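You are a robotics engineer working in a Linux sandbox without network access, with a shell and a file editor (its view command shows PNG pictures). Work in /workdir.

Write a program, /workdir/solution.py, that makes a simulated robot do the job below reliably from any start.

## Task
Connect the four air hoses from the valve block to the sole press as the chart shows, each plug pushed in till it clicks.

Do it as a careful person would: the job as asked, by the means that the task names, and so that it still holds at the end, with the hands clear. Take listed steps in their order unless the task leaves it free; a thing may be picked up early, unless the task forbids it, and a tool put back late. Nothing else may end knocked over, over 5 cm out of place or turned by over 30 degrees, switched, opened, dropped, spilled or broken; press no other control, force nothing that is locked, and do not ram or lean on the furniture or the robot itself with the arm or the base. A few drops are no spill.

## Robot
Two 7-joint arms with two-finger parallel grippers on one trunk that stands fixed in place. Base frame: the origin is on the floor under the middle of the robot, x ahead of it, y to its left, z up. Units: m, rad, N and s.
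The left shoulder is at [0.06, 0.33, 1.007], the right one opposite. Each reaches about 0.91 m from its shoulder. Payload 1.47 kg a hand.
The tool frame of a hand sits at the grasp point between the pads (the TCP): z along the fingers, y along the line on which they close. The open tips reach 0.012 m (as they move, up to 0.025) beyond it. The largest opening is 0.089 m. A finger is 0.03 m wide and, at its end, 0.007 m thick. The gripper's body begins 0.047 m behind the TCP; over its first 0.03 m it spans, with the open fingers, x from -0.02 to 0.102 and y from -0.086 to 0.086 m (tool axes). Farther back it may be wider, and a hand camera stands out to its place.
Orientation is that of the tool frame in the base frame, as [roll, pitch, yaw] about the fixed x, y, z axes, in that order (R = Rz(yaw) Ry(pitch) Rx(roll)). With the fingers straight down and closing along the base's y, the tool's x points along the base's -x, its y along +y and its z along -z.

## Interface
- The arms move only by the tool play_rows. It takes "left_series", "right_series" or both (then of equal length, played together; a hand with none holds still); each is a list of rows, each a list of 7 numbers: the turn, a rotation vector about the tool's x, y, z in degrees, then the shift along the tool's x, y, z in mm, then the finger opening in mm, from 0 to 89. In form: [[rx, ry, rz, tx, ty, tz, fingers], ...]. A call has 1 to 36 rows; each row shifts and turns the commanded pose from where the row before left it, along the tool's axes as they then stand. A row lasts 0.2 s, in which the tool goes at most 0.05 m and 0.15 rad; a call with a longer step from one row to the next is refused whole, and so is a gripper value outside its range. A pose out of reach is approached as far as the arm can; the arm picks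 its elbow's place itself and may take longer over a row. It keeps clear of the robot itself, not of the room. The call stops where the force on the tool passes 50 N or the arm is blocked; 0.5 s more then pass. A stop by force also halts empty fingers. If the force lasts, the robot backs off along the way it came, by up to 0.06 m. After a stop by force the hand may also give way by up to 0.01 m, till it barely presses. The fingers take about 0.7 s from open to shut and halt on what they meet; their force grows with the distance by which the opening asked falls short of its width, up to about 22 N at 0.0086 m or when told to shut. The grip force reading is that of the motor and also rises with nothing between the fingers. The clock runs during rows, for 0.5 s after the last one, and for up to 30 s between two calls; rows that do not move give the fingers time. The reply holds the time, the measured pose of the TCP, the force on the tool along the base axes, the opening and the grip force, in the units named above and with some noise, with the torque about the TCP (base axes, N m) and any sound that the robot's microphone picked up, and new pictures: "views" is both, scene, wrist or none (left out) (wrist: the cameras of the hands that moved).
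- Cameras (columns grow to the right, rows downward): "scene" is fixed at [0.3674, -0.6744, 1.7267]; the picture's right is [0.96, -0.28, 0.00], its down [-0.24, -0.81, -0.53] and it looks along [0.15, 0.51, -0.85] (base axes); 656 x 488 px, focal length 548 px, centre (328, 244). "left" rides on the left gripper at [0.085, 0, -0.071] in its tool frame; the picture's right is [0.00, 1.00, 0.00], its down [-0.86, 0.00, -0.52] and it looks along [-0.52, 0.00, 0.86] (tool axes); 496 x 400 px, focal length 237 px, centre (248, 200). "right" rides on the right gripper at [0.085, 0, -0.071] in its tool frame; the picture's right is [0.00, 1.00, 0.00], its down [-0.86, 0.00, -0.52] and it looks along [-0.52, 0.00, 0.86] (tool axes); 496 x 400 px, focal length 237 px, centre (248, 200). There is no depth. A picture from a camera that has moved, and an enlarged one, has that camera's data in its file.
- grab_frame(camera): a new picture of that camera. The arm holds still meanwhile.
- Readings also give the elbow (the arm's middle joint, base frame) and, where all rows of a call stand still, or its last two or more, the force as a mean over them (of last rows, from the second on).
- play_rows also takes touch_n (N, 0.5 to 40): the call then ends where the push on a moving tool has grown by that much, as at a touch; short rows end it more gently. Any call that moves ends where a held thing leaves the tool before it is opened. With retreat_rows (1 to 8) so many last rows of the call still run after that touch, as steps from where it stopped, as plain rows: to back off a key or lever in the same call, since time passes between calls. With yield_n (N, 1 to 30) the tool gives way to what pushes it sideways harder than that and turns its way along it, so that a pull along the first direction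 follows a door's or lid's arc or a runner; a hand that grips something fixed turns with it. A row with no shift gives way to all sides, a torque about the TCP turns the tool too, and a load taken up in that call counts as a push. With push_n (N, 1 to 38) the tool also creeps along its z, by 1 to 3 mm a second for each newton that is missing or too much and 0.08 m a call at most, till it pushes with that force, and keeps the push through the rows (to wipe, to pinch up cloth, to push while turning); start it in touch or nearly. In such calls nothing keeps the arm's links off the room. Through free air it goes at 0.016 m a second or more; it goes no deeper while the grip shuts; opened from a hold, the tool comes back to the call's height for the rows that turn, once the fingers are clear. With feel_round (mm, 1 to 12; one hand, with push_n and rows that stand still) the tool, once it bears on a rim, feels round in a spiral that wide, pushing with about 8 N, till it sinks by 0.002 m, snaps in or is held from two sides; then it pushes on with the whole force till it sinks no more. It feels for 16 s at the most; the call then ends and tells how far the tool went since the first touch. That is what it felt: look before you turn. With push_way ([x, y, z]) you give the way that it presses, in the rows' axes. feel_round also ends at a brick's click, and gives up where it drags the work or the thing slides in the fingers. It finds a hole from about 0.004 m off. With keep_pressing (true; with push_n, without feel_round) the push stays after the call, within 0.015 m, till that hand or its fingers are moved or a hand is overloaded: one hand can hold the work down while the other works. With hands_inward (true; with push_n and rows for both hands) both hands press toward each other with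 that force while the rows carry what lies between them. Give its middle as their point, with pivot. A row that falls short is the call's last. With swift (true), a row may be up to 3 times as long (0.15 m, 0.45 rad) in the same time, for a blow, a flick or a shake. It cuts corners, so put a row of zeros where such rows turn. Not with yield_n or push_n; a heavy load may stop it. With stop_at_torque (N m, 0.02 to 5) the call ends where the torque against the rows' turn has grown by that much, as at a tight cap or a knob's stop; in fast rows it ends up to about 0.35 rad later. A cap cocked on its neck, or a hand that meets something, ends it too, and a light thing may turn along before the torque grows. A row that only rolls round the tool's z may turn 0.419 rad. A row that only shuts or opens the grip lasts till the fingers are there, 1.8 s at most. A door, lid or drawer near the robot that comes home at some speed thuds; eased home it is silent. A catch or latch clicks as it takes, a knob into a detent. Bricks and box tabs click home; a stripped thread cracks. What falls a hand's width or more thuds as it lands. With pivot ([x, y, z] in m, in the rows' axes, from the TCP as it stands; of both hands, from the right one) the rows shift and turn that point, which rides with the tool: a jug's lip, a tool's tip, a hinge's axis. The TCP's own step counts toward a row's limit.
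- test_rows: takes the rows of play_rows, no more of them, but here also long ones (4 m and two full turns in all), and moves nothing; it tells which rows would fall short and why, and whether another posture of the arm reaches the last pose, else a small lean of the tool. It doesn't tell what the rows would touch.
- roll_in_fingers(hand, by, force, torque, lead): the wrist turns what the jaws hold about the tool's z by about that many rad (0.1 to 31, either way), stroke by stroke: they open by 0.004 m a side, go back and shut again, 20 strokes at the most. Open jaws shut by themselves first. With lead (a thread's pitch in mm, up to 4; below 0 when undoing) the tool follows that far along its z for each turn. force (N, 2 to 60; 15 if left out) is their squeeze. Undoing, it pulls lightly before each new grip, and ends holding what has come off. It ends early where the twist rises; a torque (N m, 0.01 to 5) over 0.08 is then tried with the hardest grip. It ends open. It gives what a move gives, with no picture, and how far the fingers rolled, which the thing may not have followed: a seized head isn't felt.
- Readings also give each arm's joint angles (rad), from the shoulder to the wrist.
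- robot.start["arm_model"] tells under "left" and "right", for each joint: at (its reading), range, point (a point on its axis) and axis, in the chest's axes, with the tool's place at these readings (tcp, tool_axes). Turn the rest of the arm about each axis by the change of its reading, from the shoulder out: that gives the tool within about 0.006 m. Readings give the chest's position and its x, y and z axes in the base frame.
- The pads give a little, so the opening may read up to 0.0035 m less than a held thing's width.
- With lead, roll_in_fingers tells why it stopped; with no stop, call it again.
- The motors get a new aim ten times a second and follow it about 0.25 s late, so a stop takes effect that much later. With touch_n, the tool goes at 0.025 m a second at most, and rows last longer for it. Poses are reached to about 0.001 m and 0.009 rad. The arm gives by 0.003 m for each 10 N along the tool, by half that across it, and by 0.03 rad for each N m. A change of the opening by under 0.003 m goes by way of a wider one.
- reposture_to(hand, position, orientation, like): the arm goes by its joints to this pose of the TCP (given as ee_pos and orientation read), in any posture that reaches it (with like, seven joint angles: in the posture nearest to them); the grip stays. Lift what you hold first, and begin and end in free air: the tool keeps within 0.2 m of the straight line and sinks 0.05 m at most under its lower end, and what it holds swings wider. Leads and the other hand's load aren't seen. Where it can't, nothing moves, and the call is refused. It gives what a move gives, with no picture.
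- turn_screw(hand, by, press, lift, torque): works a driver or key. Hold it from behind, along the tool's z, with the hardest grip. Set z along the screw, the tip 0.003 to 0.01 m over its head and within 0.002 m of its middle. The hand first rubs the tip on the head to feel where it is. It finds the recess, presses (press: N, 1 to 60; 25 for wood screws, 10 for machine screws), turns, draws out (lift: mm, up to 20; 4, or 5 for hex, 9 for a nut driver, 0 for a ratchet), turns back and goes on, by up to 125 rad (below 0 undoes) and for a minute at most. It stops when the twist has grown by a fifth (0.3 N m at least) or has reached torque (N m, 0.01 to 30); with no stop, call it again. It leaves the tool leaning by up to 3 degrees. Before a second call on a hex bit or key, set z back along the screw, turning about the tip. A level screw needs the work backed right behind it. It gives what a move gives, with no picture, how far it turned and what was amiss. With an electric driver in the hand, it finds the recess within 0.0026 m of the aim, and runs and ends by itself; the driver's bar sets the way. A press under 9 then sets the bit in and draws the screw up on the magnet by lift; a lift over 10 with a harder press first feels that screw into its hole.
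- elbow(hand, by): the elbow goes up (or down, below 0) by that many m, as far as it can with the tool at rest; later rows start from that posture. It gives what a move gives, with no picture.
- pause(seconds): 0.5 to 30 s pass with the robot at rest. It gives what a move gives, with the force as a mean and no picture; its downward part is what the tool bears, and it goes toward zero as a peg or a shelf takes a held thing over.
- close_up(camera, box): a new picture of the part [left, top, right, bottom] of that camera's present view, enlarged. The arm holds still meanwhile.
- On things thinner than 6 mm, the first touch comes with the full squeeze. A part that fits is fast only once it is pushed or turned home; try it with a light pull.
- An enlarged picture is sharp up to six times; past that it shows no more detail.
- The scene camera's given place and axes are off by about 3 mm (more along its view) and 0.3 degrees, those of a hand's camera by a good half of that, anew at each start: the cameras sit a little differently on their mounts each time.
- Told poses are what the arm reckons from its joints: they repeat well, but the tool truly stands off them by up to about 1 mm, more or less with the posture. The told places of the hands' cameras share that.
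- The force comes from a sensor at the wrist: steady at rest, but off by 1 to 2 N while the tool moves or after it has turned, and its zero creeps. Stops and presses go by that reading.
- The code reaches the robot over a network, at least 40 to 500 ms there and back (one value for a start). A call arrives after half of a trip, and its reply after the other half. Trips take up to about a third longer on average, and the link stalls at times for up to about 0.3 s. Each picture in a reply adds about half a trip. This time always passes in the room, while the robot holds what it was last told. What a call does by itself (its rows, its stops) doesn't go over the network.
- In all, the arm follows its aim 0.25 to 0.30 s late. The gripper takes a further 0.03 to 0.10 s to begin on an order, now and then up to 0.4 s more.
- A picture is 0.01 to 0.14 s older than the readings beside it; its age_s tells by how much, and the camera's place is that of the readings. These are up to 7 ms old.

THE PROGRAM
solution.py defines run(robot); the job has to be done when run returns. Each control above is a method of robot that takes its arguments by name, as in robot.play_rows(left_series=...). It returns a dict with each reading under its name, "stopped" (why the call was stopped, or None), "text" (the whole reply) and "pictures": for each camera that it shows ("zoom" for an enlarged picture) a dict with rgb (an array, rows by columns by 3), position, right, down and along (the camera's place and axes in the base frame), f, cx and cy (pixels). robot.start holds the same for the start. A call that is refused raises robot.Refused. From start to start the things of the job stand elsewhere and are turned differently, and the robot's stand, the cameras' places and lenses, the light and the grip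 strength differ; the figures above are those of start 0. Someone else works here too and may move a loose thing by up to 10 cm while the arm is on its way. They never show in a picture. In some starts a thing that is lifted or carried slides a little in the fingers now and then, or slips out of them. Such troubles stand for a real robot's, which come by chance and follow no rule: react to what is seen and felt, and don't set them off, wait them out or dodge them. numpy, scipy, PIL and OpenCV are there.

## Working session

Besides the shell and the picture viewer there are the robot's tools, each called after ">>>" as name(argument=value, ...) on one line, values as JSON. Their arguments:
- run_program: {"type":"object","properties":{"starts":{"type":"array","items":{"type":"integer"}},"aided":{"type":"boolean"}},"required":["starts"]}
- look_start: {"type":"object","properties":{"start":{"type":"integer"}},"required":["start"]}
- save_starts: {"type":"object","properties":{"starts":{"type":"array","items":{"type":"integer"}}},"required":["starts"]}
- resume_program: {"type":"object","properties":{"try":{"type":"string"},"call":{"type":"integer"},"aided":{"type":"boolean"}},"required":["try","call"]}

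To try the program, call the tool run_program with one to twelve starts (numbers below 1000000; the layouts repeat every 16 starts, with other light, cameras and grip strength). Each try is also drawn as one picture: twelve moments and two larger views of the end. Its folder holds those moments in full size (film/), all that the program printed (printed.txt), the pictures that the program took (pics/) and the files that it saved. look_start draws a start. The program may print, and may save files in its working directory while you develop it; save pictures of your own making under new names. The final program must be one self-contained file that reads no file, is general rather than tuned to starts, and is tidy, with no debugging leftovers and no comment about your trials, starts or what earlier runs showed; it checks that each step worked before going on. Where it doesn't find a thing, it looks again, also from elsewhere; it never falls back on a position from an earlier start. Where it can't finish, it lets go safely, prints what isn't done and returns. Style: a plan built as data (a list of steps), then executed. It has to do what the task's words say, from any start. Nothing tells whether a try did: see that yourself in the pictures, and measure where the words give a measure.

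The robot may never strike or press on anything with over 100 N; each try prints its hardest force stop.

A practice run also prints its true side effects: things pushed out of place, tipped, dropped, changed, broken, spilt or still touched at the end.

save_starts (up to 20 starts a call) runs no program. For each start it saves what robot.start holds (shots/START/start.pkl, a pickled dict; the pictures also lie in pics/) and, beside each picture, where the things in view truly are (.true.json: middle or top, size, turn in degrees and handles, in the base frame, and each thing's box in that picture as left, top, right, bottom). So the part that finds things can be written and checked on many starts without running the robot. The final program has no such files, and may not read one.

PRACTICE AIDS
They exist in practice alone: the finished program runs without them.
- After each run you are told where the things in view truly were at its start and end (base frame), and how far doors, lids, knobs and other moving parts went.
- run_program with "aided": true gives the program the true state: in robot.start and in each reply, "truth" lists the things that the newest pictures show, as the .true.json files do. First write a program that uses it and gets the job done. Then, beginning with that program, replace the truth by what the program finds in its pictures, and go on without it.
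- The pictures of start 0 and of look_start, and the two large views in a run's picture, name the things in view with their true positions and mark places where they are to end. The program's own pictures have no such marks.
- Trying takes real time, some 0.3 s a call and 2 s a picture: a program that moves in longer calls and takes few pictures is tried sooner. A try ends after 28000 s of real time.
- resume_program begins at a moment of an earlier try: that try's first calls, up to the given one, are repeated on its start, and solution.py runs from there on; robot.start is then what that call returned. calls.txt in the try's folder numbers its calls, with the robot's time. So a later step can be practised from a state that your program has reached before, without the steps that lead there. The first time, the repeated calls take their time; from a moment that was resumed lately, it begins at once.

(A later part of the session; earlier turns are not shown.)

```bash
cd /workdir && cat dev/p5_job.py | sed -n 330,600p
```

```text
    def clutter(self, colour):
        """Points not to lay a plug on: the other hoses on the bench, and where it has lain awkwardly."""
        points = [np.reshape([plug.place for _, plug in self.tried[colour]], (-1, 3))]
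        for view in itertools.islice(self.bench_views([], False), 3 * bool(self.lying_beside(colour))):
            points += [view.on_level(np.argwhere(view.mask(other))[:, ::-1], self.bench.level + HOSE_RADIUS)
                       for other in self.lying_beside(colour)]
        return np.concatenate(points)

    def lay_aside(self, step, plug, tail, shifts=BODY_SHIFTS):
        """Move a plug that is hemmed in to the free strip; tells whether a hand could get at it."""
        lead = self.bench.ports[step.port] - self.bench.ports[step.mate]
        rests = self.bench.rests(plug, tail, lead, self.clutter(step.colour))
        route = self.set_out(self.bench.removals(self.arms, plug, rests, shifts))
        if route:
            plug = self.approach(step.colour, plug, route, shifts)
            deeper = 0.004
            if plug.room < FINGER_ROOM and shifts is BODY_SHIFTS:      # stay above the hose beside it
                deeper = np.clip(plug.place[2] - GRIP_DEPTH - self.bench.level - 1.7 * HOSE_RADIUS, -0.0025, deeper)
            self.pinch(route.arm, self.grasp(step.colour, plug, route.lean, shifts), deeper)
            self.lay_down(route.arm, route.poses)
        return route is not None

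    def lift_by_neck(self, step, plug, tail):
        return self.lay_aside(step, plug, tail, NECK_SHIFTS)

    def rake(self, step, plug, tail):
        """Drag a plug away from what it lies against; tells whether a hand could get at it."""
        route = self.set_out(self.bench.strokes(self.nearest_arms(plug.place), plug))
        if route:
            arm, first, last = route.arm, route.poses[0], route.poses[-1]
            arm.opening = 0
            arm.move(shifted(first, LOOKOUT * UP))
            if arm.move(shifted(first, 0.015 * UP), touch=SNAG):
                raise Setback(f"something lies over the {step.colour} plug")
            arm.move(shifted(first, -0.008 * UP), step=0.0015, touch=LIGHT_TOUCH)
            arm.move(shifted(arm.aim, -0.004 * UP), step=0.0015)
            arm.move(shifted(arm.aim, last.place - first.place), step=0.003, touch=2 * SNAG)
            arm.move(shifted(arm.aim, 0.012 * UP))
        return route is not None

    def draw_out(self, step, plug, tail):
        """Draw a hose to the free strip by a part near its end; tells whether a hand could get at one."""
        bench = self.bench
        lead = bench.ports[step.port] - bench.ports[step.mate]
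        middle = np.r_[bench.strip.place[0] + 0.12, tail[1] + 0.5 * lead[1], bench.level + 0.03]
        eyes = (-0.21, 0, 0.42), (-0.08, 0.09, 0.45), (-0.08, -0.09, 0.45)
        views = [self.look_from(middle + eye, middle, 0.7) for eye in eyes]
        self.park(*self.arms)
        hoses = [trace_hose(views, colour, bench.level) if all(views) else np.zeros((0, 3)) for colour in COLOURS]
        hoses = [points[bench.gap(points) > 0.002] for points in hoses]
        own, others = hoses.pop(COLOURS.index(step.colour)), np.concatenate(hoses)
        handles = []
        for run, handle in hose_handles(own, tail):
            over = others[others[:, 2] > handle.place[2] - 0.015]
            room = length((over - handle.place)[:, :2]).min(initial=0.028)
            repeats = sum(lies_alike(handle, lay, 0.03) for _, lay in self.tried[step.colour])
            handles.append((0.15 * repeats - run - 8 * room, handle))
        for _, handle in best_first(handles)[:8]:
            rests = bench.rests(handle, tail, 0.15 * unit(lead), others)
            route = self.set_out(bench.removals(self.arms, handle, rests, SIDE_SHIFTS))
            if route:
                self.tried[step.colour].append((self.draw_out, handle))
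                grasp, route.arm.opening = self.grasp(step.colour, handle, route.lean, SIDE_SHIFTS), GRIP_OPENING
                route.arm.move(shifted(grasp, 0.02 * UP), touch=SNAG)
                self.pinch(route.arm, grasp, 0.006)
                self.lay_down(route.arm, route.poses)
                return True
        return False

    # Plugging it in.

    def line_up(self, arm, step, held, side, entry):
        """Bring the pin just over the socket, going down so far beside it as entry says.

        Returns the socket's place and the plug's pose in the hand.
        """
        port, views = Pose(self.bench.ports[step.port], np.eye(3)), []
        socket = port.place
        for gap, span in ((HOVER - PIN_LENGTH, 0.15), (0.007, 0.105)):
            if not self.bench.can_seat(seat_for(port.place, held, side), held):
                raise Setback(f"the {step.colour} plug sits badly in the fingers")
            poses = [seat_for(socket + (gap + PIN_LENGTH) * UP, held, side)]
            beside = shifted(poses[0], entry * toward(side))
            if views and entry and self.bench.can_seat(shifted(beside, -0.005 * UP), held):
                poses = [shifted(poses[0], 0.09 * UP), shifted(beside, 0.09 * UP), beside] + poses
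            self.carry(arm, step.colour, poses)
            views.append(arm.look(socket + (gap / 2 + 0.012) * UP, span))
            held = self.measure_held(arm, step.colour, held, views[-1])
            seen, support = fit_shape(views, "brass", socket_outline, port, (0.0006,) * 3 + (1e-4,) * 3,
                                      (0.003, 0.002, 0.0012, 0.0007))
            if support > 0.35 and length(seen.place - port.place) < 0.005:
                socket = seen.place
        return socket, held

    def push(self, arm, seat):
        """Push the plug down, giving way to side forces; tells whether it clicked."""
        arm.move(arm.aim, still=2)
        free, inward = arm.force, toward(heading(arm.shoulder - seat.place))
        by = -(0.005 if arm.pose.place[2] - seat.place[2] > PIN_LENGTH else 0.003) * UP
        for _ in range(20):
            arm.move(shifted(arm.aim, by), step=0.003, still=2)
            load, short = arm.force - free, arm.pose.place[2] - seat.place[2]
            most, feed = (RIM_PUSH, 0.0015) if short > ON_RIM else (HARDEST_PUSH, 0.0022)
            if "snap" in arm.heard or not arm.holding or short < -0.002 or load[2] > most:
                break
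            by = np.r_[np.clip(0.00035 * load[:2], -0.001, 0.001), -feed] + 0.27 * feed * inward * (load[2] > 1.5)
        for _ in range(5):
            load = arm.force - free
            if length(load) > 2.5:
                by = load * (0.0003, 0.0003, 0.0007) - 0.0002 * load[2] * inward
                arm.move(shifted(arm.aim, by), step=0.004, still=2)
        return "snap" in arm.heard

    def push_home(self, arm, colour, socket, held, side):
        """Push a lined-up plug in, with a new grip where it stops half way; tells how it ended."""
        for regrips in range(3):
            if self.push(arm, seat_for(socket, held, side)):
                return "home"
            before, held = held, self.measure_held(arm, colour, held, arm.look(socket + 0.015 * UP, 0.1))
            plug = compose(arm.pose, held)
            gap = placed(plug, COLLAR * UP) - socket
            if gap[2] > ON_RIM or length(gap[:2]) > 0.004 or plug.axes[2, 2] > -0.97:
                return "missed"
            if regrips == 2 or regrips and length(held.place - before.place) < 0.002:
                return "jammed"
            arm.grip(GRIP_OPENING)
            socket, held = socket + gap * (1, 1, 0), held_at(np.arccos(held.axes[2, 2]), DEEP_GRIP)
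            arm.settle(seat_for(socket + gap[2] * UP, held, side))
            arm.grip(0)

    def insert(self, arm, step, held, side):
        """After a miss the aim is nudged. A jam is taken for a hose under the plug's collar, so the
        plug then comes in from the side."""
        misses, entries = 0, itertools.cycle(ENTRIES)
        for count in range(len(NUDGES)):
            socket, held = self.line_up(arm, step, held, side, next(entries) if count > min(misses, 2) else 0)
            socket = socket + turn(side * UP) @ np.r_[NUDGES[misses], 0]
            arm.settle(seat_for(socket + (PIN_LENGTH + 0.002) * UP, held, side))
            outcome = self.push_home(arm, step.colour, socket, held, side)
            if outcome == "home":
                return
            misses += outcome == "missed"
            arm.move(shifted(arm.aim, 0.02 * UP), step=0.004)
        raise Setback(f"the {step.colour} plug didn't click into {step.port}")

    def plug_in(self, step, plug, tail):
        """Take a plug to its port and push it home; tells whether a hand could get at it."""
        route = plug.room > FINGER_ROOM and self.set_out(self.bench.best_routes(self.arms, plug, step.port, tail))
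        if not route:
            return False
        arm, others = route.arm, [other for other in self.last_seen[step.colour] if other is not plug]
        plug = self.approach(step.colour, plug, route, SIDE_SHIFTS)
        if plug.room < FINGER_ROOM - 0.002:
            raise Setback(f"another hose lies against the {step.colour} plug")
        lies_flat = abs(plug.axes[2, 2]) < 0.1
        self.pinch(arm, self.grasp(step.colour, plug, route.lean, SIDE_SHIFTS), 0.006 if lies_flat else 0.003)
        if not arm.holding:
            raise Setback(f"the fingers have no good hold of the {step.colour} plug")
        held = compose(inverse(arm.pose), plug)
        way_back = [shifted(arm.aim, 0.001 * UP)]
        try:
            held = self.measure_held(arm, step.colour, held, arm.look(placed(arm.pose, held.place), 0.09))
            carries = self.bench.carries(arm.aim, held, step.port, tail)
            routes = self.bench.routes(arm, [arm.joints], route.lean, carries)
            route = next((route for route in routes if arm.reaches(route.poses)), None)
            if route is None:
                raise Setback(f"the {arm.name} hand can't bring the {step.colour} plug to {step.port}")
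            way_back = route.poses[::-1]
            self.carry(arm, step.colour, route.poses)
            self.insert(arm, step, held, route.side)
        except Exception:
            self.lay_down(arm, way_back)
            raise
        self.bench.plugged[step.port], self.last_seen[step.colour] = step.colour, others
        return True

    # Carrying the plan out.

    def connect(self, step, closely):
        """Plug one end of a hose in, or else move it to where that can be done. Of the ways to do
        so, that comes first which was tried least on the plug as it lies."""
        plug, tail = self.ends_for(step, self.find_plugs(step.colour, closely))
        if not closely:
            return plug and self.plug_in(step, plug, tail)
        actions = [self.plug_in, self.lay_aside, self.lift_by_neck, self.rake] * bool(plug) + [self.draw_out]
        tried = [action for action, lay in self.tried[step.colour] if plug and lies_alike(plug, lay, 0.012)]
        for action in sorted(actions, key=tried.count):
            self.tried[step.colour] += [(action, plug)] * bool(plug)
            if action(step, plug, tail):
                return True
        raise Setback(f"no hand can get at the loose end of the {step.colour} hose")

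    def attempt(self, action, *details):
        """Do an action and clear the hands; whatever goes wrong is reported instead of ending the job."""
        for deed in (lambda: action(*details), lambda: self.park(*self.arms)):
            try:
                deed()
            except Exception as trouble:
                print(f"Setback: {trouble}.")

    def execute(self, steps):
        """Work through the steps, going back to any whose plug has come out; returns those left undone."""
        tries, begun = dict.fromkeys(steps, 0), set()
        for limit in TRIES:
            while due := [step for step in steps if step.port not in self.bench.plugged and tries[step] < limit]:
                if due[0].colour not in begun:
                    begun.add(due[0].colour)
                    self.attempt(self.order_ends, steps, due[0].colour)
                    continue
                for arm in self.arms:
                    arm.heard = ""
                self.attempt(self.connect, due[0], tries[due[0]] > 0)
                tries[due[0]] += 1
                if any("pop" in arm.heard for arm in self.arms):
                    self.attempt(self.inspect)
            self.attempt(self.inspect)
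            if len(self.bench.plugged) == len(steps):
                break
        return [step for step in steps if step.port not in self.bench.plugged]


def run(robot):
    job = Job(robot)
    try:
        steps = job.plan(job.survey())
    except (Setback, robot.Refused) as trouble:
        print(f"No hose is connected: {trouble}.")
        return
    undone = [f"{step.colour} to {step.port}" for step in job.execute(steps)]
    print(f"Not done: {', '.join(undone)}." if undone else "All four hoses are connected.")
```

```bash
cd /workdir && cat dev/p4_cell.py
```

```text
# ---------------------------------------------------------------- the work place

LEANS = np.radians((45, 53, 38))        # of the fingers against the plug's axis
GRIP_STATION = 0.003                    # where along the plug the fingers' corner passes its axis
GRIP_DEPTH = 0.006                      # and by how much
DEEP_GRIP = 0.008
GRIP_OPENING = 0.024
SIDE_SHIFTS = [(0, 0), (0.0025, 0), (-0.0025, 0)]      # of a grasp, across and along the plug
BODY_SHIFTS = [(aside, along) for along in (0, 0.006, -0.006, 0.014) for aside, _ in SIDE_SHIFTS]
NECK_SHIFTS = [(2 * aside, -0.032) for aside, _ in SIDE_SHIFTS]
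FINGER_ROOM = GRIP_OPENING / 2 + FINGER_THICK
FINGER_CORNER = np.array([-FINGER_HALF, 0, FINGER_END])
PIN_LENGTH = TIP - COLLAR
ARCH_LOSS = 0.1                         # of a hose's reach, as it rises from an upright plug
STROKE = 0.04                           # by which the fingertips rake a plug
STRIP = -0.19                           # the free strip before the fixtures, from the press's middle
STAGING, LOOKOUT, LIFT, HOVER = 0.26, 0.13, 0.07, 0.05      # heights over a grasp or a seat

# The hand behind the fingers as balls (x, y, z, radius) in tool axes.
HAND_BALLS = np.array(
    [(0, side * y, z, r) for side in (-1, 1) for y, z, r in ((25, -25, 17), (42, -48, 22), (22, -70, 28))]
    + [(0, 0, -100, 44), (0, 0, -138, 48), (0, 0, -178, 42), (0, 0, -220, 48), (0, 0, -265, 55),
       (-47, 0, -100, 27), (92, 0, -82, 21), (68, 0, -100, 12), (48, 0, -116, 12)]) / 1000
FOREARM_RADIUS = 0.065

Route = namedtuple("Route", "cost arm joints lean side poses")


def grasp_for(plug, lean, depth=GRIP_DEPTH):
    """The tool pose that takes a lying plug, leaning back over its hose (below 0: over its pin)."""
    lying = axes_from(np.sign(lean) * plug.axes[:, 2], UP)
    axes = lying @ turn(-abs(lean) * LEFT)
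    station = np.interp(abs(lean), (max(LEANS), np.pi / 2), (GRIP_STATION, -FINGER_HALF))
    return Pose(plug.place + lying @ (-depth, 0, station) - axes @ FINGER_CORNER, axes)


def lookout_for(arm, grasp):
    """The pose over a grasp from which the camera sees the plug clear of the fingers."""
    return arm.drawn_in(shifted(grasp, LOOKOUT * UP + 0.04 * np.cross(grasp.axes[:, 1], UP)))


def descents(arm, grasp):
    """The tracks of joint angles on which an arm gets from high over a grasp down to it."""
    high = arm.drawn_in(shifted(grasp, STAGING * UP))
    way = [high] + subdivide(high, [lookout_for(arm, grasp), shifted(grasp, LIFT * UP), grasp], 0.04)
    return list(filter(None, (arm.follow(joints, way) for joints in arm.postures(high))))


def held_at(lean, depth):
    """The pose in the hand of a plug that is taken so."""
    plug = Pose(np.zeros(3), axes_from(AHEAD, UP))
    return compose(inverse(grasp_for(plug, lean, depth)), plug)


def seat_for(socket, held, side):
    """The tool pose, with the hand toward the heading side, at which a held plug is home."""
    axes = axes_from(-UP, toward(side)) @ axes_from(held.axes[:, 2], -UP).T
    return Pose(socket - axes @ placed(held, COLLAR * UP), axes)


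def in_pads(held):
    """A plug's pose in the hand once the pads have squeezed it into their middle."""
    return Pose(held.place * (1, 0, 1), axes_from(held.axes[:, 2] * (1, 0, 1), held.axes[:, 0]))


def grip_depth(held):
    """How far the fingers' corner reaches past a held plug's axis."""
    return (held.place - FINGER_CORNER) @ axes_from(held.axes[:, 2], -UP)[:, 0]


def carry_path(start, end, yaw, arch, via=()):
    """The poses from start to end, turning by yaw about the vertical and passing arch over the end."""
    corners = np.array([start.place, *via, end.place])[:, :2]
    run = np.r_[0, np.cumsum(length(np.diff(corners, axis=0)))]
    count = 2 + int(max(run[-1] / 0.025, np.hypot(yaw, np.pi / 2) / 0.09))
    unturned = Pose(end.place, turn(-yaw * UP) @ end.axes)
    top = max(start.place[2], end.place[2] + arch)
    poses = []
    for part in np.linspace(0, 1, count):
        place = [np.interp(part * run[-1], run, column) for column in corners.T]
        height = np.interp(part, (0, 0.25, 0.85, 1), (start.place[2], top, top, end.place[2]))
        poses.append(Pose(np.r_[place, height], turn(part * yaw * UP) @ between(start, unturned, part).axes))
    return poses


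class Bench:
    """The fixtures, what is plugged into them, and the ways of a hand among them."""

    def __init__(self, valves, press):
        self.level = (valves.place[2] + press.place[2]) / 2
        self.fixtures = [(VALVE_BLOCK, valves), (SOLE_PRESS, press)]
        self.ports = {name: placed(pose, port) for fixture, pose in self.fixtures
                      for name, port in fixture["ports"].items()}
        self.plugged = {}           # port: colour
        self.strip = compose(press, Pose(np.array([STRIP, 0.17, FLAT]), np.eye(3)))

    def gap(self, points):
        """The distance of points from the fixtures with their sockets and seated plugs."""
        tops = [port + (COLLAR - BOOT) * (name in self.plugged) * UP for name, port in self.ports.items()]
        off = points[..., None, :] - tops
        gaps = [np.hypot(*np.maximum(0, [length(off[..., :2]) - SOCKET_RADIUS, off[..., 2]])).min(-1)]
        for fixture, pose in self.fixtures:
            x0, x1, y0, y1, top = np.array(fixture["boxes"]).T
            x, y, z = np.moveaxis(placed(inverse(pose), points)[..., None], -2, 0)
            outside = np.maximum(0, [np.maximum(x0 - x, x - x1), np.maximum(y0 - y, y - y1), z - top])
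            gaps.append(np.linalg.norm(outside, axis=0).min(-1))
        return np.min(gaps, axis=0)

    def hose_gap(self, points):
        """The distance of points from where the connected hoses roughly hang."""
        line = [np.zeros((1, 3))]
        for first, last in itertools.combinations(self.plugged, 2):
            if self.plugged[first] == self.plugged[last]:
                line += [np.linspace(self.ports[first], self.ports[last], 25) + rise * UP for rise in (0.04, 0.07)]
        return length(points[..., None, :] - np.concatenate(line)).min(-1)

    def hand_gaps(self, poses):
        """At each pose, how far the hand's body is from anything solid, and from the hoses."""
        balls = np.array([placed(pose, HAND_BALLS[:, :3]) for pose in poses])
        solid = np.minimum(self.gap(balls), balls[..., 2] - self.level)
        return (solid - HAND_BALLS[:, 3]).min(1), (self.hose_gap(balls) - HAND_BALLS[:, 3]).min(1)

    def finger_gap(self, poses, opening):
        skin = [(x, side * (opening / 2 + thick), z) for x in np.linspace(-FINGER_HALF, FINGER_HALF, 5)
                for z in (FINGER_END, 0.017, 0.01, -0.005, -0.02) for side in (-1, 1)
                for thick in (0, FINGER_THICK if z > 0.01 else 0.013)]
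        return self.gap(np.array([placed(pose, skin) for pose in poses])).min()

    def arm_gap(self, arm, track):
        """How near the hand and the forearm come to anything solid in these postures."""
        poses, pivots, _ = zip(*(arm.forward(joints) for joints in track))
        forearm = np.array([np.linspace(points[3], points[5], 7) for points in pivots])
        solid = np.minimum(self.gap(forearm), forearm[..., 2] - self.level)
        return min(self.hand_gaps(poses)[0].min(), solid.min() - FOREARM_RADIUS)

    def leeway(self, grasp, opening=GRIP_OPENING):
        """How far the fingers and the hand stay from anything solid on their way down to a grasp."""
        way = [shifted(grasp, rise * UP) for rise in (0.004, 0.015, 0.04, 0.08)]
        return min(self.finger_gap(way, opening), self.hand_gaps(way)[0].min() / 2)

    def free_grasp(self, plug, lean, shifts, least=0.001):
        """The grasp for a plug, with one of the shifts where a fixture is near; None if there is no room."""
        axes = axes_from(plug.axes[:, 2], UP)
        grasps = [shifted(grasp_for(plug, lean), axes @ (0, *shift)) for shift in shifts]
        leeways = np.minimum([self.leeway(grasp) for grasp in grasps], 0.004)
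        best = np.argmax(leeways - 0.06 * length(shifts) + (leeways > 0.001))
        return grasps[best] if leeways[best] > least else None

    def can_seat(self, seat, held):
        """Whether a plug held so can be pushed home: enough of it in the pads, and room for the hand."""
        room = min(self.finger_gap([seat], 2 * CORNER + 0.002), self.hand_gaps([seat])[0][0])
        return grip_depth(held) > 0.002 and room > 0

    def is_loose(self, tail):
        return all(length(tail - self.ports[name]) > 0.001 for name in self.plugged)

    def detour(self, start, socket, tail):
        """Where to draw a hose first, so that its loose tail isn't dragged in among the fixtures."""
        span, via = length(tail - start), []
        dragged = socket + (span - ARCH_LOSS) * unit(tail - socket)
        if self.is_loose(tail) and self.gap(np.r_[dragged[:2], tail[2]]) < 0.07:
            first, last = placed(inverse(self.strip), [start, tail])[:, 1]
            for distance in np.arange(0.02, 0.42, 0.01):
                if length(tail - socket) < span - 0.7 * ARCH_LOSS:
                    return via
                via = [placed(self.strip, (-0.02, first + distance * np.sign(first - last), 0))]
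                tail = via[0] + min(span, length(tail - via[0])) * unit(tail - via[0])
        return []

    def carries(self, grasp, held, port, tail):
        """The free ways (cost, side, poses) from a grasp to over a port, best first.

        tail is where the hose leads; the hand stays on the other side of the plug.
        """
        socket, start = self.ports[port], shifted(grasp, LIFT * UP)
        via = self.detour(grasp.place, socket, tail)
        pointing = heading(grasp.axes @ held.axes[:, 2])
        found = []
        for side in np.radians(np.arange(90, 271, 10)):
            seat = seat_for(socket, held, side)
            solid, soft = self.hand_gaps([seat, shifted(seat, 0.04 * UP), shifted(seat, -0.06 * seat.axes[:, 2])])
            if solid.min() < 0.004:
                continue
            apart = abs(wrap(heading(tail - socket) - side))
            cost = (0.3 * abs(wrap(side - np.pi)) + 3 * max(0, 1.9 - apart) ** 2
                    + 100 * max(0, 0.015 - solid.min()) + 40 * max(0, 0.02 - soft.min()))
            for yaw in wrap(side - pointing) + 2 * np.pi * np.array([-1, 0, 1]):
                ways = []
                for arch in (0.01, 0.05, 0.09) if abs(yaw) < 4 else ():
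                    poses = carry_path(start, shifted(seat, HOVER * UP), yaw, arch, via)
                    pins = np.array([placed(compose(pose, held), TIP * UP) for pose in poses])
                    solid_way, soft_way = self.hand_gaps(poses)
                    bearing = heading((tail - pins).T) - np.linspace(pointing, pointing + yaw, len(pins))
                    if solid_way.min() > 0.012 and self.gap(pins).min() > 0.025:
                        brush = np.maximum(0, [0.015 - soft_way, 0.04 - self.hose_gap(pins)]).max(0)[:-2].sum()
                        kink = max(0, 0.8 - np.abs(wrap(bearing[len(pins) // 3:])).min())
                        ways.append((cost + 0.2 * abs(yaw) + 5 * arch + 10 * brush + 4 * kink, side, poses))
                found += best_first(ways)[:1]
        return best_first(found)

    def routes(self, arm, descent, lean, carries):
        """The carries that this arm can make at the end of this descent, best first."""
        found = []
        for cost, side, poses in carries:
            if found and cost > min(route.cost for route in found) + 0.5:
                break
            track = arm.follow(descent[-1], poses + [shifted(poses[-1], -(HOVER + 0.01) * UP)])
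            if track and self.arm_gap(arm, track[-2::-4]) > 0.01:
                strain = max(map(arm.strain, descent + track)) + arm.strain(track[-1])
                jerk = np.abs(np.diff(descent + track[1:-1], axis=0)).max()
                found.append(Route(cost + strain + 3 * jerk, arm, descent[0], lean, side, poses))
        return best_first(found)

    def best_routes(self, arms, plug, port, tail):
        """The best route for each hand, lean and posture that can take this plug to the port."""
        found = []
        for rank, lean in enumerate(LEANS):
            grasp = self.free_grasp(plug, lean, SIDE_SHIFTS)
            carries = grasp and self.carries(grasp, held_at(lean, GRIP_DEPTH), port, tail)
            for arm in arms if carries else ():
                for descent in descents(arm, grasp):
                    routes = self.routes(arm, descent, lean, carries)
                    found += [route._replace(cost=route.cost + rank) for route in routes[:1]]
            if found and min(route.cost for route in found) < 5:
                break
        return best_first(found)

    def rests(self, plug, tail, lead, clutter):
        """Poses on the free strip for a plug, about lead away from its tail, the best first."""
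        grid = itertools.product(np.arange(-0.05, 0.035, 0.01), np.arange(-0.5, 0.51, 0.02), (0,))
        spots = placed(self.strip, list(grid))
        ways = unit((spots - tail) * (0.3, 1, 0))
        bodies = spots + np.array([-0.015, 0, 0.015])[:, None, None] * ways
        room = KDTree(np.r_[clutter, [-UP]]).query(bodies)[0].min(0)
        beyond = length(spots - tail) - max(length(plug.place - tail), length(lead))
        cost = (0.5 * length(spots - plug.place) + np.abs(beyond + 0.02)
                + 40 * np.maximum(0, beyond) * (not self.is_loose(tail))
                + 30 * np.maximum(0, 0.026 - room) + 5 * np.maximum(0, 0.045 - room)
                + 10 * np.maximum(0, 0.04 - self.gap(spots))
                + 4 * np.maximum(0, 0.09 - self.gap(spots + 0.08 * UP))
                + 4 * np.maximum(0, 0.12 - (spots - tail) @ unit(lead)))
        return [Pose(spots[k], axes_from(ways[k], UP)) for k in cost.argsort()[[0, 2, 6]]]

    def removals(self, arms, plug, rests, shifts):
        """The routes that lift an awkward plug from any side to over one of the rests, best first."""
        found = []
        for lean in np.radians((88, -88, 70, -70, 50, -50, 40)):
            grasp = self.free_grasp(plug, lean, shifts)
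            if grasp is None:
                continue
            start = shifted(grasp, LIFT * UP)
            hold = compose(inverse(Pose(plug.place, axes_from(plug.axes[:, 2], UP))), grasp)
            risk = (25 * max(0, 0.02 - self.hand_gaps([grasp, start])[1].min()) - 0.7 * abs(lean)
                    + 150 * max(0, 0.007 - self.leeway(grasp))
                    + 15 * length(grasp.place - grasp_for(plug, lean).place))
            ways = []
            for rest in rests:
                end = shifted(compose(rest, hold), LIFT * UP)
                yaw = wrap(heading(rest.axes[:, 2]) - heading(plug.axes[:, 2]))
                paths = [carry_path(start, end, yaw, arch) for arch in (0, 0.05, 0.1)]
                ways += [poses for poses in paths if self.finger_gap(poses[1:], GRIP_OPENING) > 0.008][:1]
            for arm in arms if ways else ():
                for descent, (rank, poses) in itertools.product(descents(arm, grasp), enumerate(ways)):
                    track = arm.follow(descent[-1], poses + [shifted(poses[-1], -LIFT * UP)])
                    if track and self.arm_gap(arm, (descent + track)[::3]) > 0:
                        cost = max(map(arm.strain, descent + track)) + risk + 0.3 * rank
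                        found.append(Route(cost, arm, descent[0], lean, None, poses))
        return best_first(found)

    def strokes(self, arms, plug):
        """The routes on which shut fingers draw across a plug's top and away from the fixtures, best first."""
        top, found = plug.place + (FLAT + FINGER_END) * UP, []
        for angle, start in itertools.product(np.radians(np.arange(0, 360, 20)), (-0.005, 0.003, 0.011)):
            way = toward(angle)
            poses = [Pose(top + (start + run) * way, axes_from(-UP, way)) for run in np.linspace(0, STROKE, 4)]
            if min(self.leeway(pose, 0) for pose in poses) > 0.001:
                found.append((start - min(0.03, self.gap(plug.place + 0.7 * STROKE * way)) + 0.003 * way[0]
                              + 0.02 * abs(way @ plug.axes[:, 2]), poses))
        return [Route(cost, arm, descent[0], None, None, poses) for cost, poses in best_first(found)[:3]
                for arm in arms for descent in descents(arm, poses[0]) if arm.follow(descent[-1], poses)]
```

```bash
cd /workdir && cat dev/multi.py; ls runs/041_start78/pics | grep png | head -150 | tr '\n' ' '; awk '/#279 /,/#584 /' runs/041_start78/trace.txt | cut -c1-200 | head -150
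```

```text
"""multi.py RUN:n,n-m RUN:... [cols=4] [s=.8] : montage over several runs"""
import sys,glob
sys.path.insert(0,'/workdir/dev')
from t_vis import *
opt=dict(a.split('=') for a in sys.argv[1:] if '=' in a)
ims=[]
for a in sys.argv[1:]:
    if '=' in a: continue
    r,sel=a.split(':'); run='/workdir/runs/'+r.replace('_','_start') if 'start' not in r else '/workdir/runs/'+r
    P=pics(run)
    for s in sel.split(','):
        if s.endswith('+'): ns=[min(n for n in P if n>=int(s[:-1]))]
        elif s.endswith('<'): ns=[max(n for n in P if n<=int(s[:-1]))]
        else:
            lo,_,hi=s.partition('-'); ns=[n for n in sorted(P) if int(lo)<=n<=int(hi or lo)]
        for n in ns:
            im=(255*(cv2.imread(P[n])/255.)**float(opt.get('g',.8))).astype(np.uint8); t='%s:%d'%(r.split('_')[1],n)
            cv2.putText(im,t,(4,22),0,.8,(0,0,0),4);cv2.putText(im,t,(4,22),0,.8,(0,255,255),2); ims.append(cv2.resize(im,(496,400)))
c=int(opt.get('cols',4));ims+=[ims[0]*0]*(-len(ims)%c)
m=np.vstack([np.hstack(ims[i:i+c]) for i in range(0,len(ims),c)]);s=float(opt.get('s',.8))
cv2.imwrite('/tmp/m.png',cv2.resize(m,None,fx=s,fy=s,interpolation=cv2.INTER_AREA))
000_left.png 000_right.png 000_scene.png 005_left.png 008_left.png 010_right.png 013_right.png 015_zoom.png 019_zoom.png 023_zoom.png 026_zoom.png 027_zoom.png 028_zoom.png 029_zoom.png 030_zoom.png 034_zoom.png 037_zoom.png 047_zoom.png 052_zoom.png 054_zoom.png 077_zoom.png 079_zoom.png 081_zoom.png 084_zoom.png 085_zoom.png 086_zoom.png 090_zoom.png 092_zoom.png 1000_zoom.png 1002_zoom.png 1004_zoom.png 1006_zoom.png 1020_zoom.png 1022_zoom.png 1025_zoom.png 1027_zoom.png 1029_zoom.png 1046_zoom.png 1048_zoom.png 1052_zoom.png 1057_zoom.png 1059_zoom.png 1072_zoom.png 1074_zoom.png 1076_zoom.png 1080_zoom.png 1084_zoom.png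 1086_zoom.png 1088_zoom.png 1103_zoom.png 1106_zoom.png 1108_zoom.png 110_zoom.png 1110_zoom.png 113_zoom.png 117_zoom.png 120_zoom.png 129_zoom.png 134_zoom.png 136_zoom.png 157_zoom.png 158_zoom.png 159_zoom.png 160_zoom.png 161_zoom.png 164_zoom.png 166_zoom.png 174_zoom.png 179_zoom.png 181_zoom.png 201_zoom.png 202_zoom.png 204_zoom.png 206_zoom.png 207_zoom.png 208_zoom.png 212_zoom.png 214_zoom.png 230_zoom.png 232_zoom.png 236_zoom.png 238_zoom.png 247_zoom.png 252_zoom.png 254_zoom.png 273_zoom.png 274_zoom.png 275_zoom.png 276_zoom.png 277_zoom.png 278_zoom.png 279_zoom.png 280_zoom.png 281_zoom.png 282_zoom.png 283_zoom.png 284_zoom.png 285_zoom.png 289_zoom.png 291_zoom.png 298_zoom.png 303_zoom.png 305_zoom.png 323_zoom.png 324_zoom.png 325_zoom.png 326_zoom.png 327_zoom.png 328_zoom.png 329_zoom.png 330_zoom.png 331_zoom.png 332_zoom.png 333_zoom.png 334_zoom.png 336_zoom.png 338_zoom.png 340_zoom.png 341_zoom.png 342_zoom.png 343_zoom.png 344_zoom.png 345_zoom.png 349_zoom.png 351_zoom.png 367_zoom.png 369_zoom.png 383_zoom.png 384_zoom.png 385_zoom.png 386_zoom.png 387_zoom.png 388_zoom.png 389_zoom.png 391_zoom.png 395_zoom.png 398_zoom.png 400_zoom.png 402_zoom.png 405_zoom.png 407_zoom.png 409_zoom.png 425_zoom.png 426_zoom.png 427_zoom.png 428_zoom.png 429_zoom.png 430_zoom.png 431_zoom.png 433_zoom.png #279 t=595 STEP ('red', 'HEEL', '2')
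  #285 t=595 find_plugs red -> []
#285 t=595 STEP ('red', 'HEEL', '2')
     supports [0.87]
  #295 t=609 measure_plug red -> P([ 0.5973 -0.1278  0.7642] z=[ 0.576 -0.818  0.003] room 1.000)
  #296 t=612 find_plugs red -> [P([ 0.5973 -0.1278  0.7642] z=[ 0.576 -0.818  0.003] room 1.000)]
  #296 t=612 best_routes -> []
  #296 t=612 plug_in -> False
  #299 t=612 rests -> [P([ 0.4305 -0.0491  0.7477] z=[-0.264 -0.965 -0.   ]), P([ 0.4405 -0.0492  0.7477] z=[-0.249 -0.968 -0.   ]), P([ 0.4505 -0.0492  0.7477] z=[-0.235 -0.972 -0.   ])]
  #299 t=612 removals -> []
  #299 t=612 lay_aside -> False
  #302 t=612 rests -> [P([ 0.4305 -0.0491  0.7477] z=[-0.264 -0.965 -0.   ]), P([ 0.4405 -0.0492  0.7477] z=[-0.249 -0.968 -0.   ]), P([ 0.4505 -0.0492  0.7477] z=[-0.235 -0.972 -0.   ])]
  #302 t=612 removals -> [R(right c0.8 l-70 s0), R(left c0.8 l40 s0), R(right c0.8 l88 s0), R(left c0.9 l40 s0)]
     supports [0.85]
  #305 t=624 measure_plug red -> P([ 0.5977 -0.1289  0.7629] z=[ 0.571 -0.821  0.033] room 1.000)
     supports [0.65, 0.43, 0.59, 0.47, 0.58, 0.31, 0.6, 0.24, 0.28, 0.22, 0.21, 0.23, 0.17, 0.23, 0.15, 0.4, 0.19, 0.29, 0.59, 0.57, 0.41, 0.27, 0.44, 0.56, 0.21, 0.35, 0.29]
  #307 t=626 measure_plug red -> P([ 0.5985 -0.1293  0.7622] z=[ 0.576 -0.817  0.019] room 1.000)
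   #312 play_rows stopped in row 14 (right hand): the force on the tool changed by as much as was asked; the commanded pose now lies on the row's line, as far along as the tool got  []
   #313 play_rows stopped in row 4 (right hand): the force on the tool changed by as much as was asked; the commanded pose now lies on the row's line, as far along as the tool got  []
   #315 grip right 0 [ 0.58   -0.1039  0.7864] w 0.0064 3.0 q [ 0.22  0.62  0.1   1.72  0.32  0.93 -2.09]
   #316 play_rows stopped in row 12 (right hand): the force on the tool changed by as much as was asked; the commanded pose now lies on the row's line, as far along as the tool got  []
   #317 play_rows stopped in row 13 (right hand): the force on the tool changed by as much as was asked; the commanded pose now lies on the row's line, as far along as the tool got  []
  #317 t=656 lay_down -> None
  #317 t=656 lay_aside -> True
   #318 grip right 0.024 [ 0.5308 -0.0751  0.8258] w 0.0237 0.0 q [ 0.27  0.38  0.13  2.01  0.44  0.75 -1.77]
#321 t=671 STEP ('red', 'HEEL', '2')
     supports [0.98]
  #324 t=675 measure_plug red -> P([ 0.5974 -0.1282  0.765 ] z=[ 0.712 -0.702  0.009] room 1.000)
  #325 t=678 find_plugs red -> [P([ 0.5974 -0.1282  0.765 ] z=[ 0.712 -0.702  0.009] room 1.000)]
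  #325 t=678 strokes -> [R(right c-0.0 l0 s0), R(left c-0.0 l0 s0), R(right c-0.0 l0 s0), R(left c-0.0 l0 s0)]
   #329 play_rows stopped in row 15 (right hand): the force on the tool changed by as much as was asked; the commanded pose now lies on the row's line, as far along as the tool got  []
   #331 play_rows stopped in row 5 (right hand): the force on the tool passed its limit at 50 N (the readings are from after the stop); the commanded pose is now the measured one  []
  #332 t=700 rake -> True
   #333 grip right 0.024 [ 0.5966 -0.1296  0.8065] w 0.0239 0.0 q [ 0.36  0.53 -0.    1.8   0.    0.8   2.79]
#336 t=719 STEP ('red', 'HEEL', '2')
     supports [0.97]
  #355 t=744 measure_plug red -> P([ 0.5931 -0.1343  0.7648] z=[ 0.63  -0.776  0.004] room 1.000)
  #356 t=747 find_plugs red -> [P([ 0.5931 -0.1343  0.7648] z=[ 0.63  -0.776  0.004] room 1.000)]
  #363 t=762 rests -> [P([ 0.5001 -0.1494  0.7477] z=[-0.106 -0.994 -0.   ]), P([ 0.5002 -0.1294  0.7477] z=[-0.114 -0.994 -0.   ]), P([ 0.4205 -0.0491  0.7477] z=[-0.278 -0.961 -0.   ])]
  #363 t=762 removals -> [R(right c0.5 l88 s0), R(right c0.6 l-88 s0), R(right c0.7 l-70 s0), R(right c0.8 l88 s0)]
   #368 play_rows stopped in row 16 (right hand): the force on the tool changed by as much as was asked; the commanded pose now lies on the row's line, as far along as the tool got  []
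   #370 grip right 0 [ 0.6204 -0.1804  0.791 ] w 0.0092 24.2 q [ 0.27  0.6   0.    1.74 -0.04  0.83  1.95]
   #371 play_rows stopped in row 1 (right hand): the force on the tool changed by as much as was asked; the commanded pose now lies on the row's line, as far along as the tool got  []
   #372 play_rows stopped in row 2 (right hand): the force on the tool changed by as much as was asked; the commanded pose now lies on the row's line, as far along as the tool got  []
  #372 t=791 lay_down -> None
  #372 t=791 draw_out -> True
   #373 grip right 0.024 [ 0.6228 -0.1809  0.7914] w 0.0237 0.1 q [ 0.27  0.6  -0.01  1.74 -0.04  0.82  1.96]
#376 t=809 STEP ('red', 'HEEL', '2')
     supports [0.97]
  #387 t=820 measure_plug red -> P([ 0.593  -0.1345  0.765 ] z=[ 0.631 -0.776  0.002] room 1.000)
  #388 t=824 find_plugs red -> [P([ 0.593  -0.1345  0.765 ] z=[ 0.631 -0.776  0.002] room 1.000)]
  #388 t=824 best_routes -> []
  #388 t=824 plug_in -> False
  #391 t=824 rests -> [P([ 0.4305 -0.0491  0.7477] z=[-0.264 -0.965 -0.   ]), P([ 0.4405 -0.0492  0.7477] z=[-0.249 -0.968 -0.   ]), P([ 0.4206 -0.0291  0.7477] z=[-0.308 -0.951 -0.   ])]
  #391 t=824 removals -> [R(right c1.6 l-50 s0), R(right c1.9 l-50 s0), R(right c2.2 l-50 s0)]
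     supports [0.98]
  #394 t=831 measure_plug red -> P([ 0.5932 -0.1355  0.7639] z=[ 0.632 -0.775  0.017] room 1.000)
     supports [0.94]
  #396 t=834 measure_plug red -> P([ 0.593  -0.135   0.7636] z=[ 0.633 -0.774  0.008] room 1.000)
   #399 play_rows stopped in row 13 (right hand): the force on the tool changed by as much as was asked; the commanded pose now lies on the row's line, as far along as the tool got  []
   #400 play_rows stopped in row 6 (right hand): the force on the tool changed by as much as was asked; the commanded pose now lies on the row's line, as far along as the tool got  []
   #402 grip right 0 [ 0.5873 -0.1322  0.7869] w 0.0173 24.3 q [ 0.05  0.82  0.12  1.44  0.51  1.31 -2.36]
   #403 play_rows stopped in row 17 (right hand): the force on the tool changed by as much as was asked; the commanded pose now lies on the row's line, as far along as the tool got  []
   #404 play_rows stopped in row 10 (right hand): the force on the tool changed by as much as was asked; the commanded pose now lies on the row's line, as far along as the tool got  []
  #404 t=858 lay_down -> None
  #404 t=858 lay_aside -> True
   #405 grip right 0.024 [ 0.4964 -0.0833  0.8355] w 0.0239 0.1 q [ 0.1   0.28  0.21  2.22  1.    0.76 -2.15]
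   #406 play_rows stopped in row 8 (right hand): the force on the tool changed by as much as was asked; the commanded pose now lies on the row's line, as far along as the tool got  []
#410 t=884 STEP ('red', 'HEEL', '2')
     supports [0.65, 0.58, 0.46, 0.47, 0.45, 0.45, 0.65, 0.65, 0.64, 0.31, 0.28, 0.3, 0.42, 0.47, 0.43, 0.31, 0.29, 0.27, 0.25, 0.46, 0.4, 0.48, 0.37, 0.41, 0.48, 0.47, 0.46]
  #429 t=910 measure_plug red -> P([ 0.5394 -0.0912  0.7551] z=[-0.435 -0.695 -0.573] room 1.000)
  #430 t=914 find_plugs red -> [P([ 0.5394 -0.0912  0.7551] z=[-0.435 -0.695 -0.573] room 1.000)]
  #430 t=914 best_routes -> []
  #430 t=914 plug_in -> False
  #433 t=914 rests -> [P([ 0.4406 -0.0292  0.7477] z=[-0.277 -0.961 -0.   ]), P([ 0.4606 -0.0293  0.7477] z=[-0.245 -0.97  -0.   ]), P([ 0.4207 -0.0091  0.7477] z=[-0.344 -0.939 -0.   ])]
  #433 t=914 removals -> [R(right c0.3 l-70 s0), R(left c0.6 l50 s0), R(right c0.6 l-70 s0), R(right c0.8 l-70 s0)]
     supports [0.79, 0.79, 0.79, 0.61, 0.52, 0.53, 0.78, 0.78, 0.78, 0.33, 0.39, 0.32, 0.61, 0.52, 0.49, 0.35, 0.33, 0.32, 0.59, 0.54, 0.59, 0.49, 0.49, 0.47, 0.74, 0.66, 0.66]
  #436 t=921 measure_plug red -> P([ 0.538  -0.0902  0.7587] z=[-0.413 -0.699 -0.584] room 1.000)
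  #438 t=925 measure_plug red -> None
Setback: the red plug doesn't lie as it was seen.
#441 t=940 STEP ('red', 'HEEL', '2')
  #445 t=944 measure_plug red -> None
  #447 t=948 measure_plug red -> None
  #449 t=952 measure_plug red -> None
  #472 t=995 find_plugs red -> []
  #479 t=1008 rests -> [P([ 0.4799 -0.1893  0.7477] z=[-0.111 -0.994 -0.   ]), P([ 0.4899 -0.1894  0.7477] z=[-0.102 -0.995 -0.   ]), P([ 0.4699 -0.1893  0.7477] z=[-0.12  -0.993 -0.   ])]
  #479 t=1008 removals -> []
  #479 t=1008 rests -> [P([ 0.4305 -0.0491  0.7477] z=[-0.264 -0.965 -0.   ]), P([ 0.4205 -0.0491  0.7477] z=[-0.278 -0.961 -0.   ]), P([ 0.4206 -0.0291  0.7477] z=[-0.308 -0.951 -0.   ])]
  #479 t=1008 removals -> []
  #479 t=1008 rests -> [P([ 0.49   -0.1694  0.7477] z=[-0.109 -0.994 -0.   ]), P([ 0.5    -0.1694  0.7477] z=[-0.099 -0.995 -0.   ]), P([ 0.4204 -0.0891  0.7477] z=[-0.233 -0.973 -0.   ])]
  #479 t=1008 removals -> [R(right c0.7 l-88 s0), R(right c1.0 l-88 s0), R(right c1.3 l-88 s0)]
   #486 play_rows stopped in row 16 (right hand): the force on the tool changed by as much as was asked; the commanded pose now lies on the row's line, as far along as the tool got  []
   #488 grip right 0 [ 0.6174 -0.2071  0.791 ] w 0.0097 24.1 q [ 0.18  0.55  0.03  1.82  0.03  0.76 -1.27]
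   #489 play_rows stopped in row 1 (right hand): the force on the tool changed by as much as was asked; the commanded pose now lies on the row's line, as far along as the tool got  []
   #490 play_rows stopped in row 2 (right hand): the force on the tool changed by as much as was asked; the commanded pose now lies on the row's line, as far along as the tool got  []
  #490 t=1039 lay_down -> None
  #490 t=1039 draw_out -> True
   #491 grip right 0.024 [ 0.6175 -0.2071  0.791 ] w 0.0239 0.0 q [ 0.18  0.55  0.03  1.82  0.03  0.76 -1.27]
#494 t=1056 STEP ('red', 'HEEL', '2')
  #517 t=1092 find_plugs red -> []
  #524 t=1107 rests -> [P([ 0.4798 -0.2093  0.7477] z=[-0.105 -0.994 -0.   ]), P([ 0.4698 -0.2093  0.7477] z=[-0.114 -0.994 -0.   ]), P([ 0.4699 -0.1893  0.7477] z=[-0.12  -0.993 -0.   ])]
  #524 t=1107 removals -> []
  #524 t=1107 rests -> [P([ 0.4205 -0.0491  0.7477] z=[-0.278 -0.961 -0.   ]), P([ 0.4204 -0.0691  0.7477] z=[-0.253 -0.967 -0.   ]), P([ 0.4404 -0.0692  0.7477] z=[-0.227 -0.974 -0.   ])]
  #524 t=1107 removals -> [R(right c0.5 l-88 s0), R(right c0.6 l88 s0), R(right c0.7 l-70 s0), R(right c0.8 l-88 s0)]
   #531 play_rows stopped in row 10 (right hand): the force on the tool changed by as much as was asked; the commanded pose now lies on the row's line, as far along as the tool got  []
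   #532 play_rows stopped in row 4 (right hand): the force on the tool changed by as much as was asked; the commanded pose now lies on the row's line, as far along as the tool got  []
   #533 play_rows stopped in row 3 (right hand): the force on the tool changed by as much as was asked; the commanded pose now lies on the row's line, as far along as the tool got  []
   #535 grip right 0 [ 0.6832 -0.1348  0.7999] w 0.0 19.3 q [ 0.28  0.81  0.02  1.34  0.01  1.   -1.7 ]
Setback: the right fingers shut on nothing.
   #536 grip right 0.024 [ 0.6832 -0.1348  0.7998] w 0.0239 0.2 q [ 0.28  0.81  0.02  1.34  0.01  1.   -1.7 ]
#539 t=1153 STEP ('red', 'HEEL', '2')
  #562 t=1191 find_plugs red -> []
  #569 t=1204 rests -> [P([ 0.4798 -0.2093  0.7477] z=[-0.105 -0.994 -0.   ]), P([ 0.4799 -0.1893  0.7477] z=[-0.111 -0.994 -0.   ]), P([ 0.4898 -0.2094  0.7477] z=[-0.097 -0.995 -0.   ])]
  #569 t=1204 removals -> []
  #569 t=1204 rests -> [P([ 0.4799 -0.1893  0.7477] z=[-0.111 -0.994 -0.   ]), P([ 0.49   -0.1694  0.7477] z=[-0.109 -0.994 -0.   ]), P([ 0.4699 -0.1893  0.7477] z=[-0.12  -0.993 -0.   ])]
  #569 t=1204 removals -> []
  #569 t=1204 rests -> [P([ 0.4799 -0.1893  0.7477] z=[-0.111 -0.994 -0.   ]), P([ 0.4798 -0.2093  0.7477] z=[-0.105 -0.994 -0.   ]), P([ 0.5001 -0.1494  0.7477] z=[-0.106 -0.994 -0.   ])]
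  #569 t=1204 removals -> []
  #569 t=1204 rests -> [P([ 0.4304 -0.0691  0.7477] z=[-0.24  -0.971 -0.   ]), P([ 0.4205 -0.0491  0.7477] z=[-0.278 -0.961 -0.   ]), P([ 0.5003 -0.1094  0.7477] z=[-0.123 -0.992 -0.   ])]
  #569 t=1204 removals -> [R(right c0.9 l-88 s0), R(right c0.9 l88 s0), R(right c1.0 l-70 s0), R(right c1.2 l-88 s0)]
   #574 play_rows stopped in row 16 (right hand): the force on the tool changed by as much as was asked; the commanded pose now lies on the row's line, as far along as the tool got  []
   #576 grip right 0 [ 0.6231 -0.1509  0.7909] w 0.0108 24.1 q [ 0.28  0.61  0.03  1.72  0.02  0.8  -1.08]
   #577 play_rows stopped in row 1 (right hand): the force on the tool changed by as much as was asked; the commanded pose now lies on the row's line, as far along as the tool got  []
   #578 play_rows stopped in row 2 (right hand): the force on the tool changed by as much as was asked; the commanded pose now lies on the row's line, as far along as the tool got  []
  #578 t=1231 lay_down -> None
  #578 t=1231 draw_out -> True
   #579 grip right 0.024 [ 0.623  -0.1508  0.7909] w 0.0244 0.1 q [ 0.27  0.61  0.03  1.72  0.02  0.8  -1.08]
  #584 t=1248 find_plugs green -> [P([ 0.4056 -0.2305  0.7473] z=[-0.616 -0.788  0.   ] room 1.000), P([0.4717 0.2701 0.7473] z=[-0.105  0.995  0.   ] room 1.000)]
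```

```bash
cd /workdir && python dev/multi.py 041_78:273-275,283-291,298-305 cols=4 s=.7; grep -n "" runs/041_start78/calls.txt | sed -n 270,300p | cut -c1-120
```

```text
270:270 570.2 s play_rows
271:271 571.7 s play_rows
272:272 573.3 s play_rows
273:273 574.8 s play_rows
274:274 576.6 s play_rows
275:275 578.1 s play_rows
276:276 579.9 s play_rows
277:277 589.8 s play_rows
278:278 591.8 s play_rows
279:279 595.4 s reposture_to
280:280 595.9 s close_up
281:281 596.5 s close_up
282:282 597.1 s close_up
283:283 597.8 s close_up
284:284 598.4 s close_up
285:285 599.0 s close_up
286:286 599.7 s close_up
287:287 600.3 s close_up
288:288 601.0 s close_up
289:289 601.6 s close_up
290:290 602.3 s close_up
291:291 602.9 s close_up
292:292 606.5 s reposture_to
293:293 606.9 s close_up
294:294 608.8 s reposture_to
295:295 609.3 s close_up
296:296 612.4 s reposture_to
297:297 612.8 s close_up
298:298 613.4 s close_up
299:299 614.0 s close_up
300:300 614.7 s close_up
```

View /tmp/m.png

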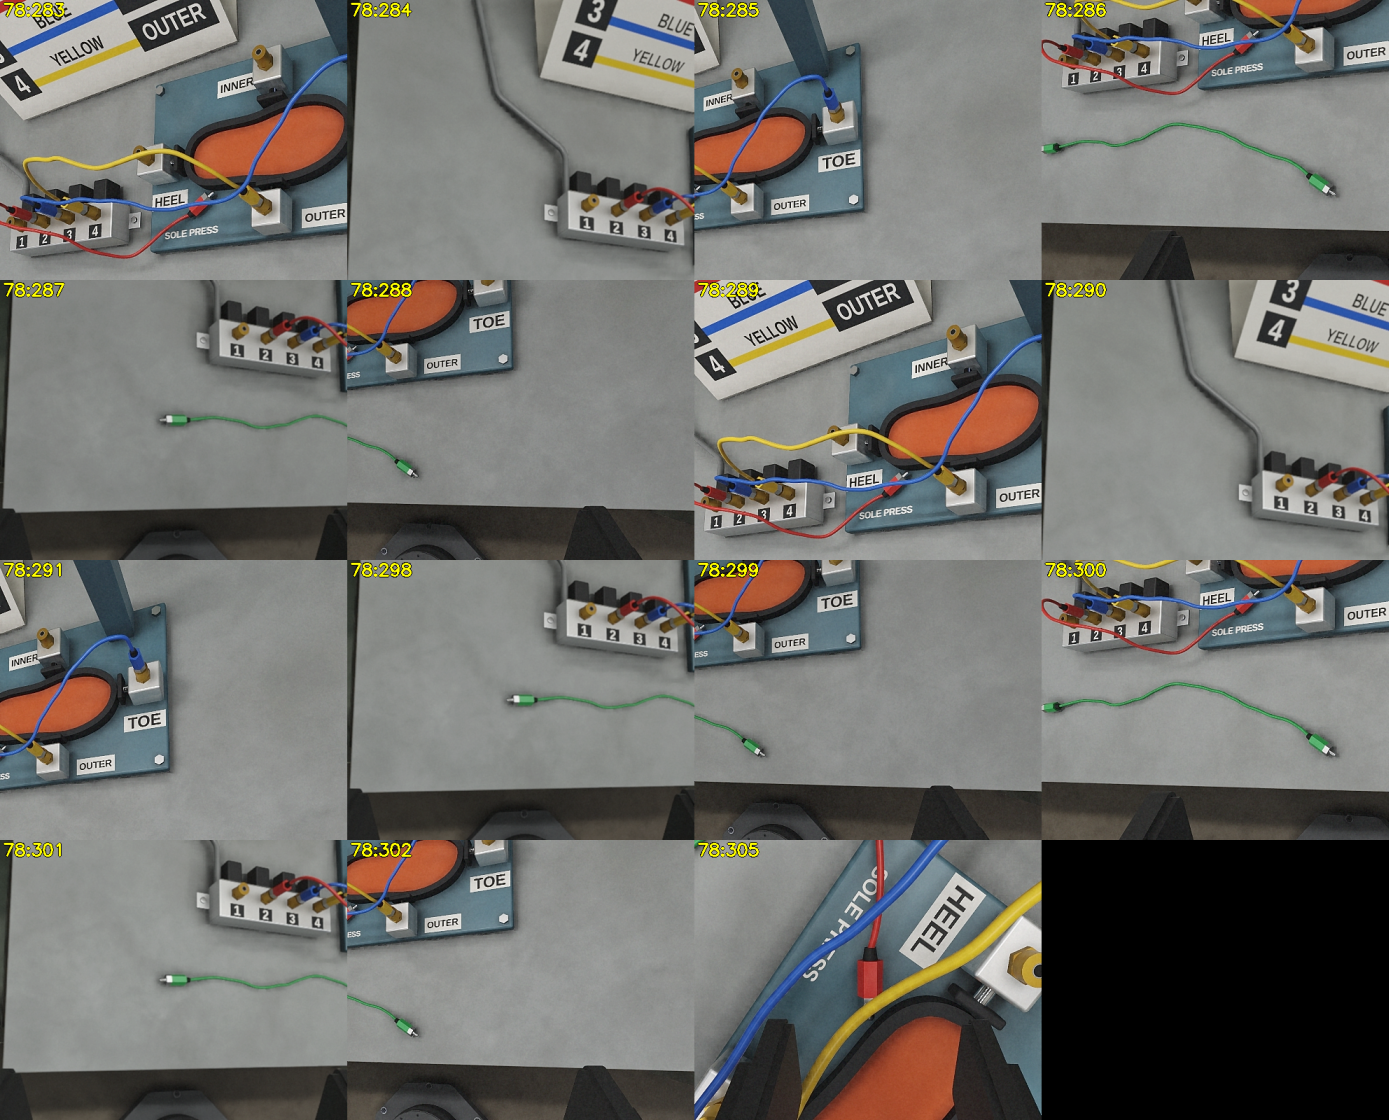

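```bash
cd /workdir && python dev/multi.py '041_78:20,22+,61+,129+,192+,233-239,324,355,359-362,387,429,436,445,475,522' cols=5 s=.6; awk '/#233 /,/#279 /' runs/041_start78/trace.txt | cut -c1-250 | head -30;  awk '/#2[23][0-9] /' runs/041_start78/trace.txt | cut -c1-250 | head -30
```

```text
   #226 play_rows None HEARD snap []
  #228 t=496 push -> True
  #228 t=496 push_home -> home
  #228 t=496 plug_in -> True
   #229 grip left 0.024 [0.5956 0.1109 0.8199] w 0.0237 0.1 q [0.13 0.44 0.12 2.07 1.38 0.61 0.96]
  #238 t=513 find_plugs red -> [P([0.5235 0.2547 0.7473] z=[0.035 0.999 0.   ] room 1.000)]
#238 t=513 STEP ('red', '2', 'HEEL')
```

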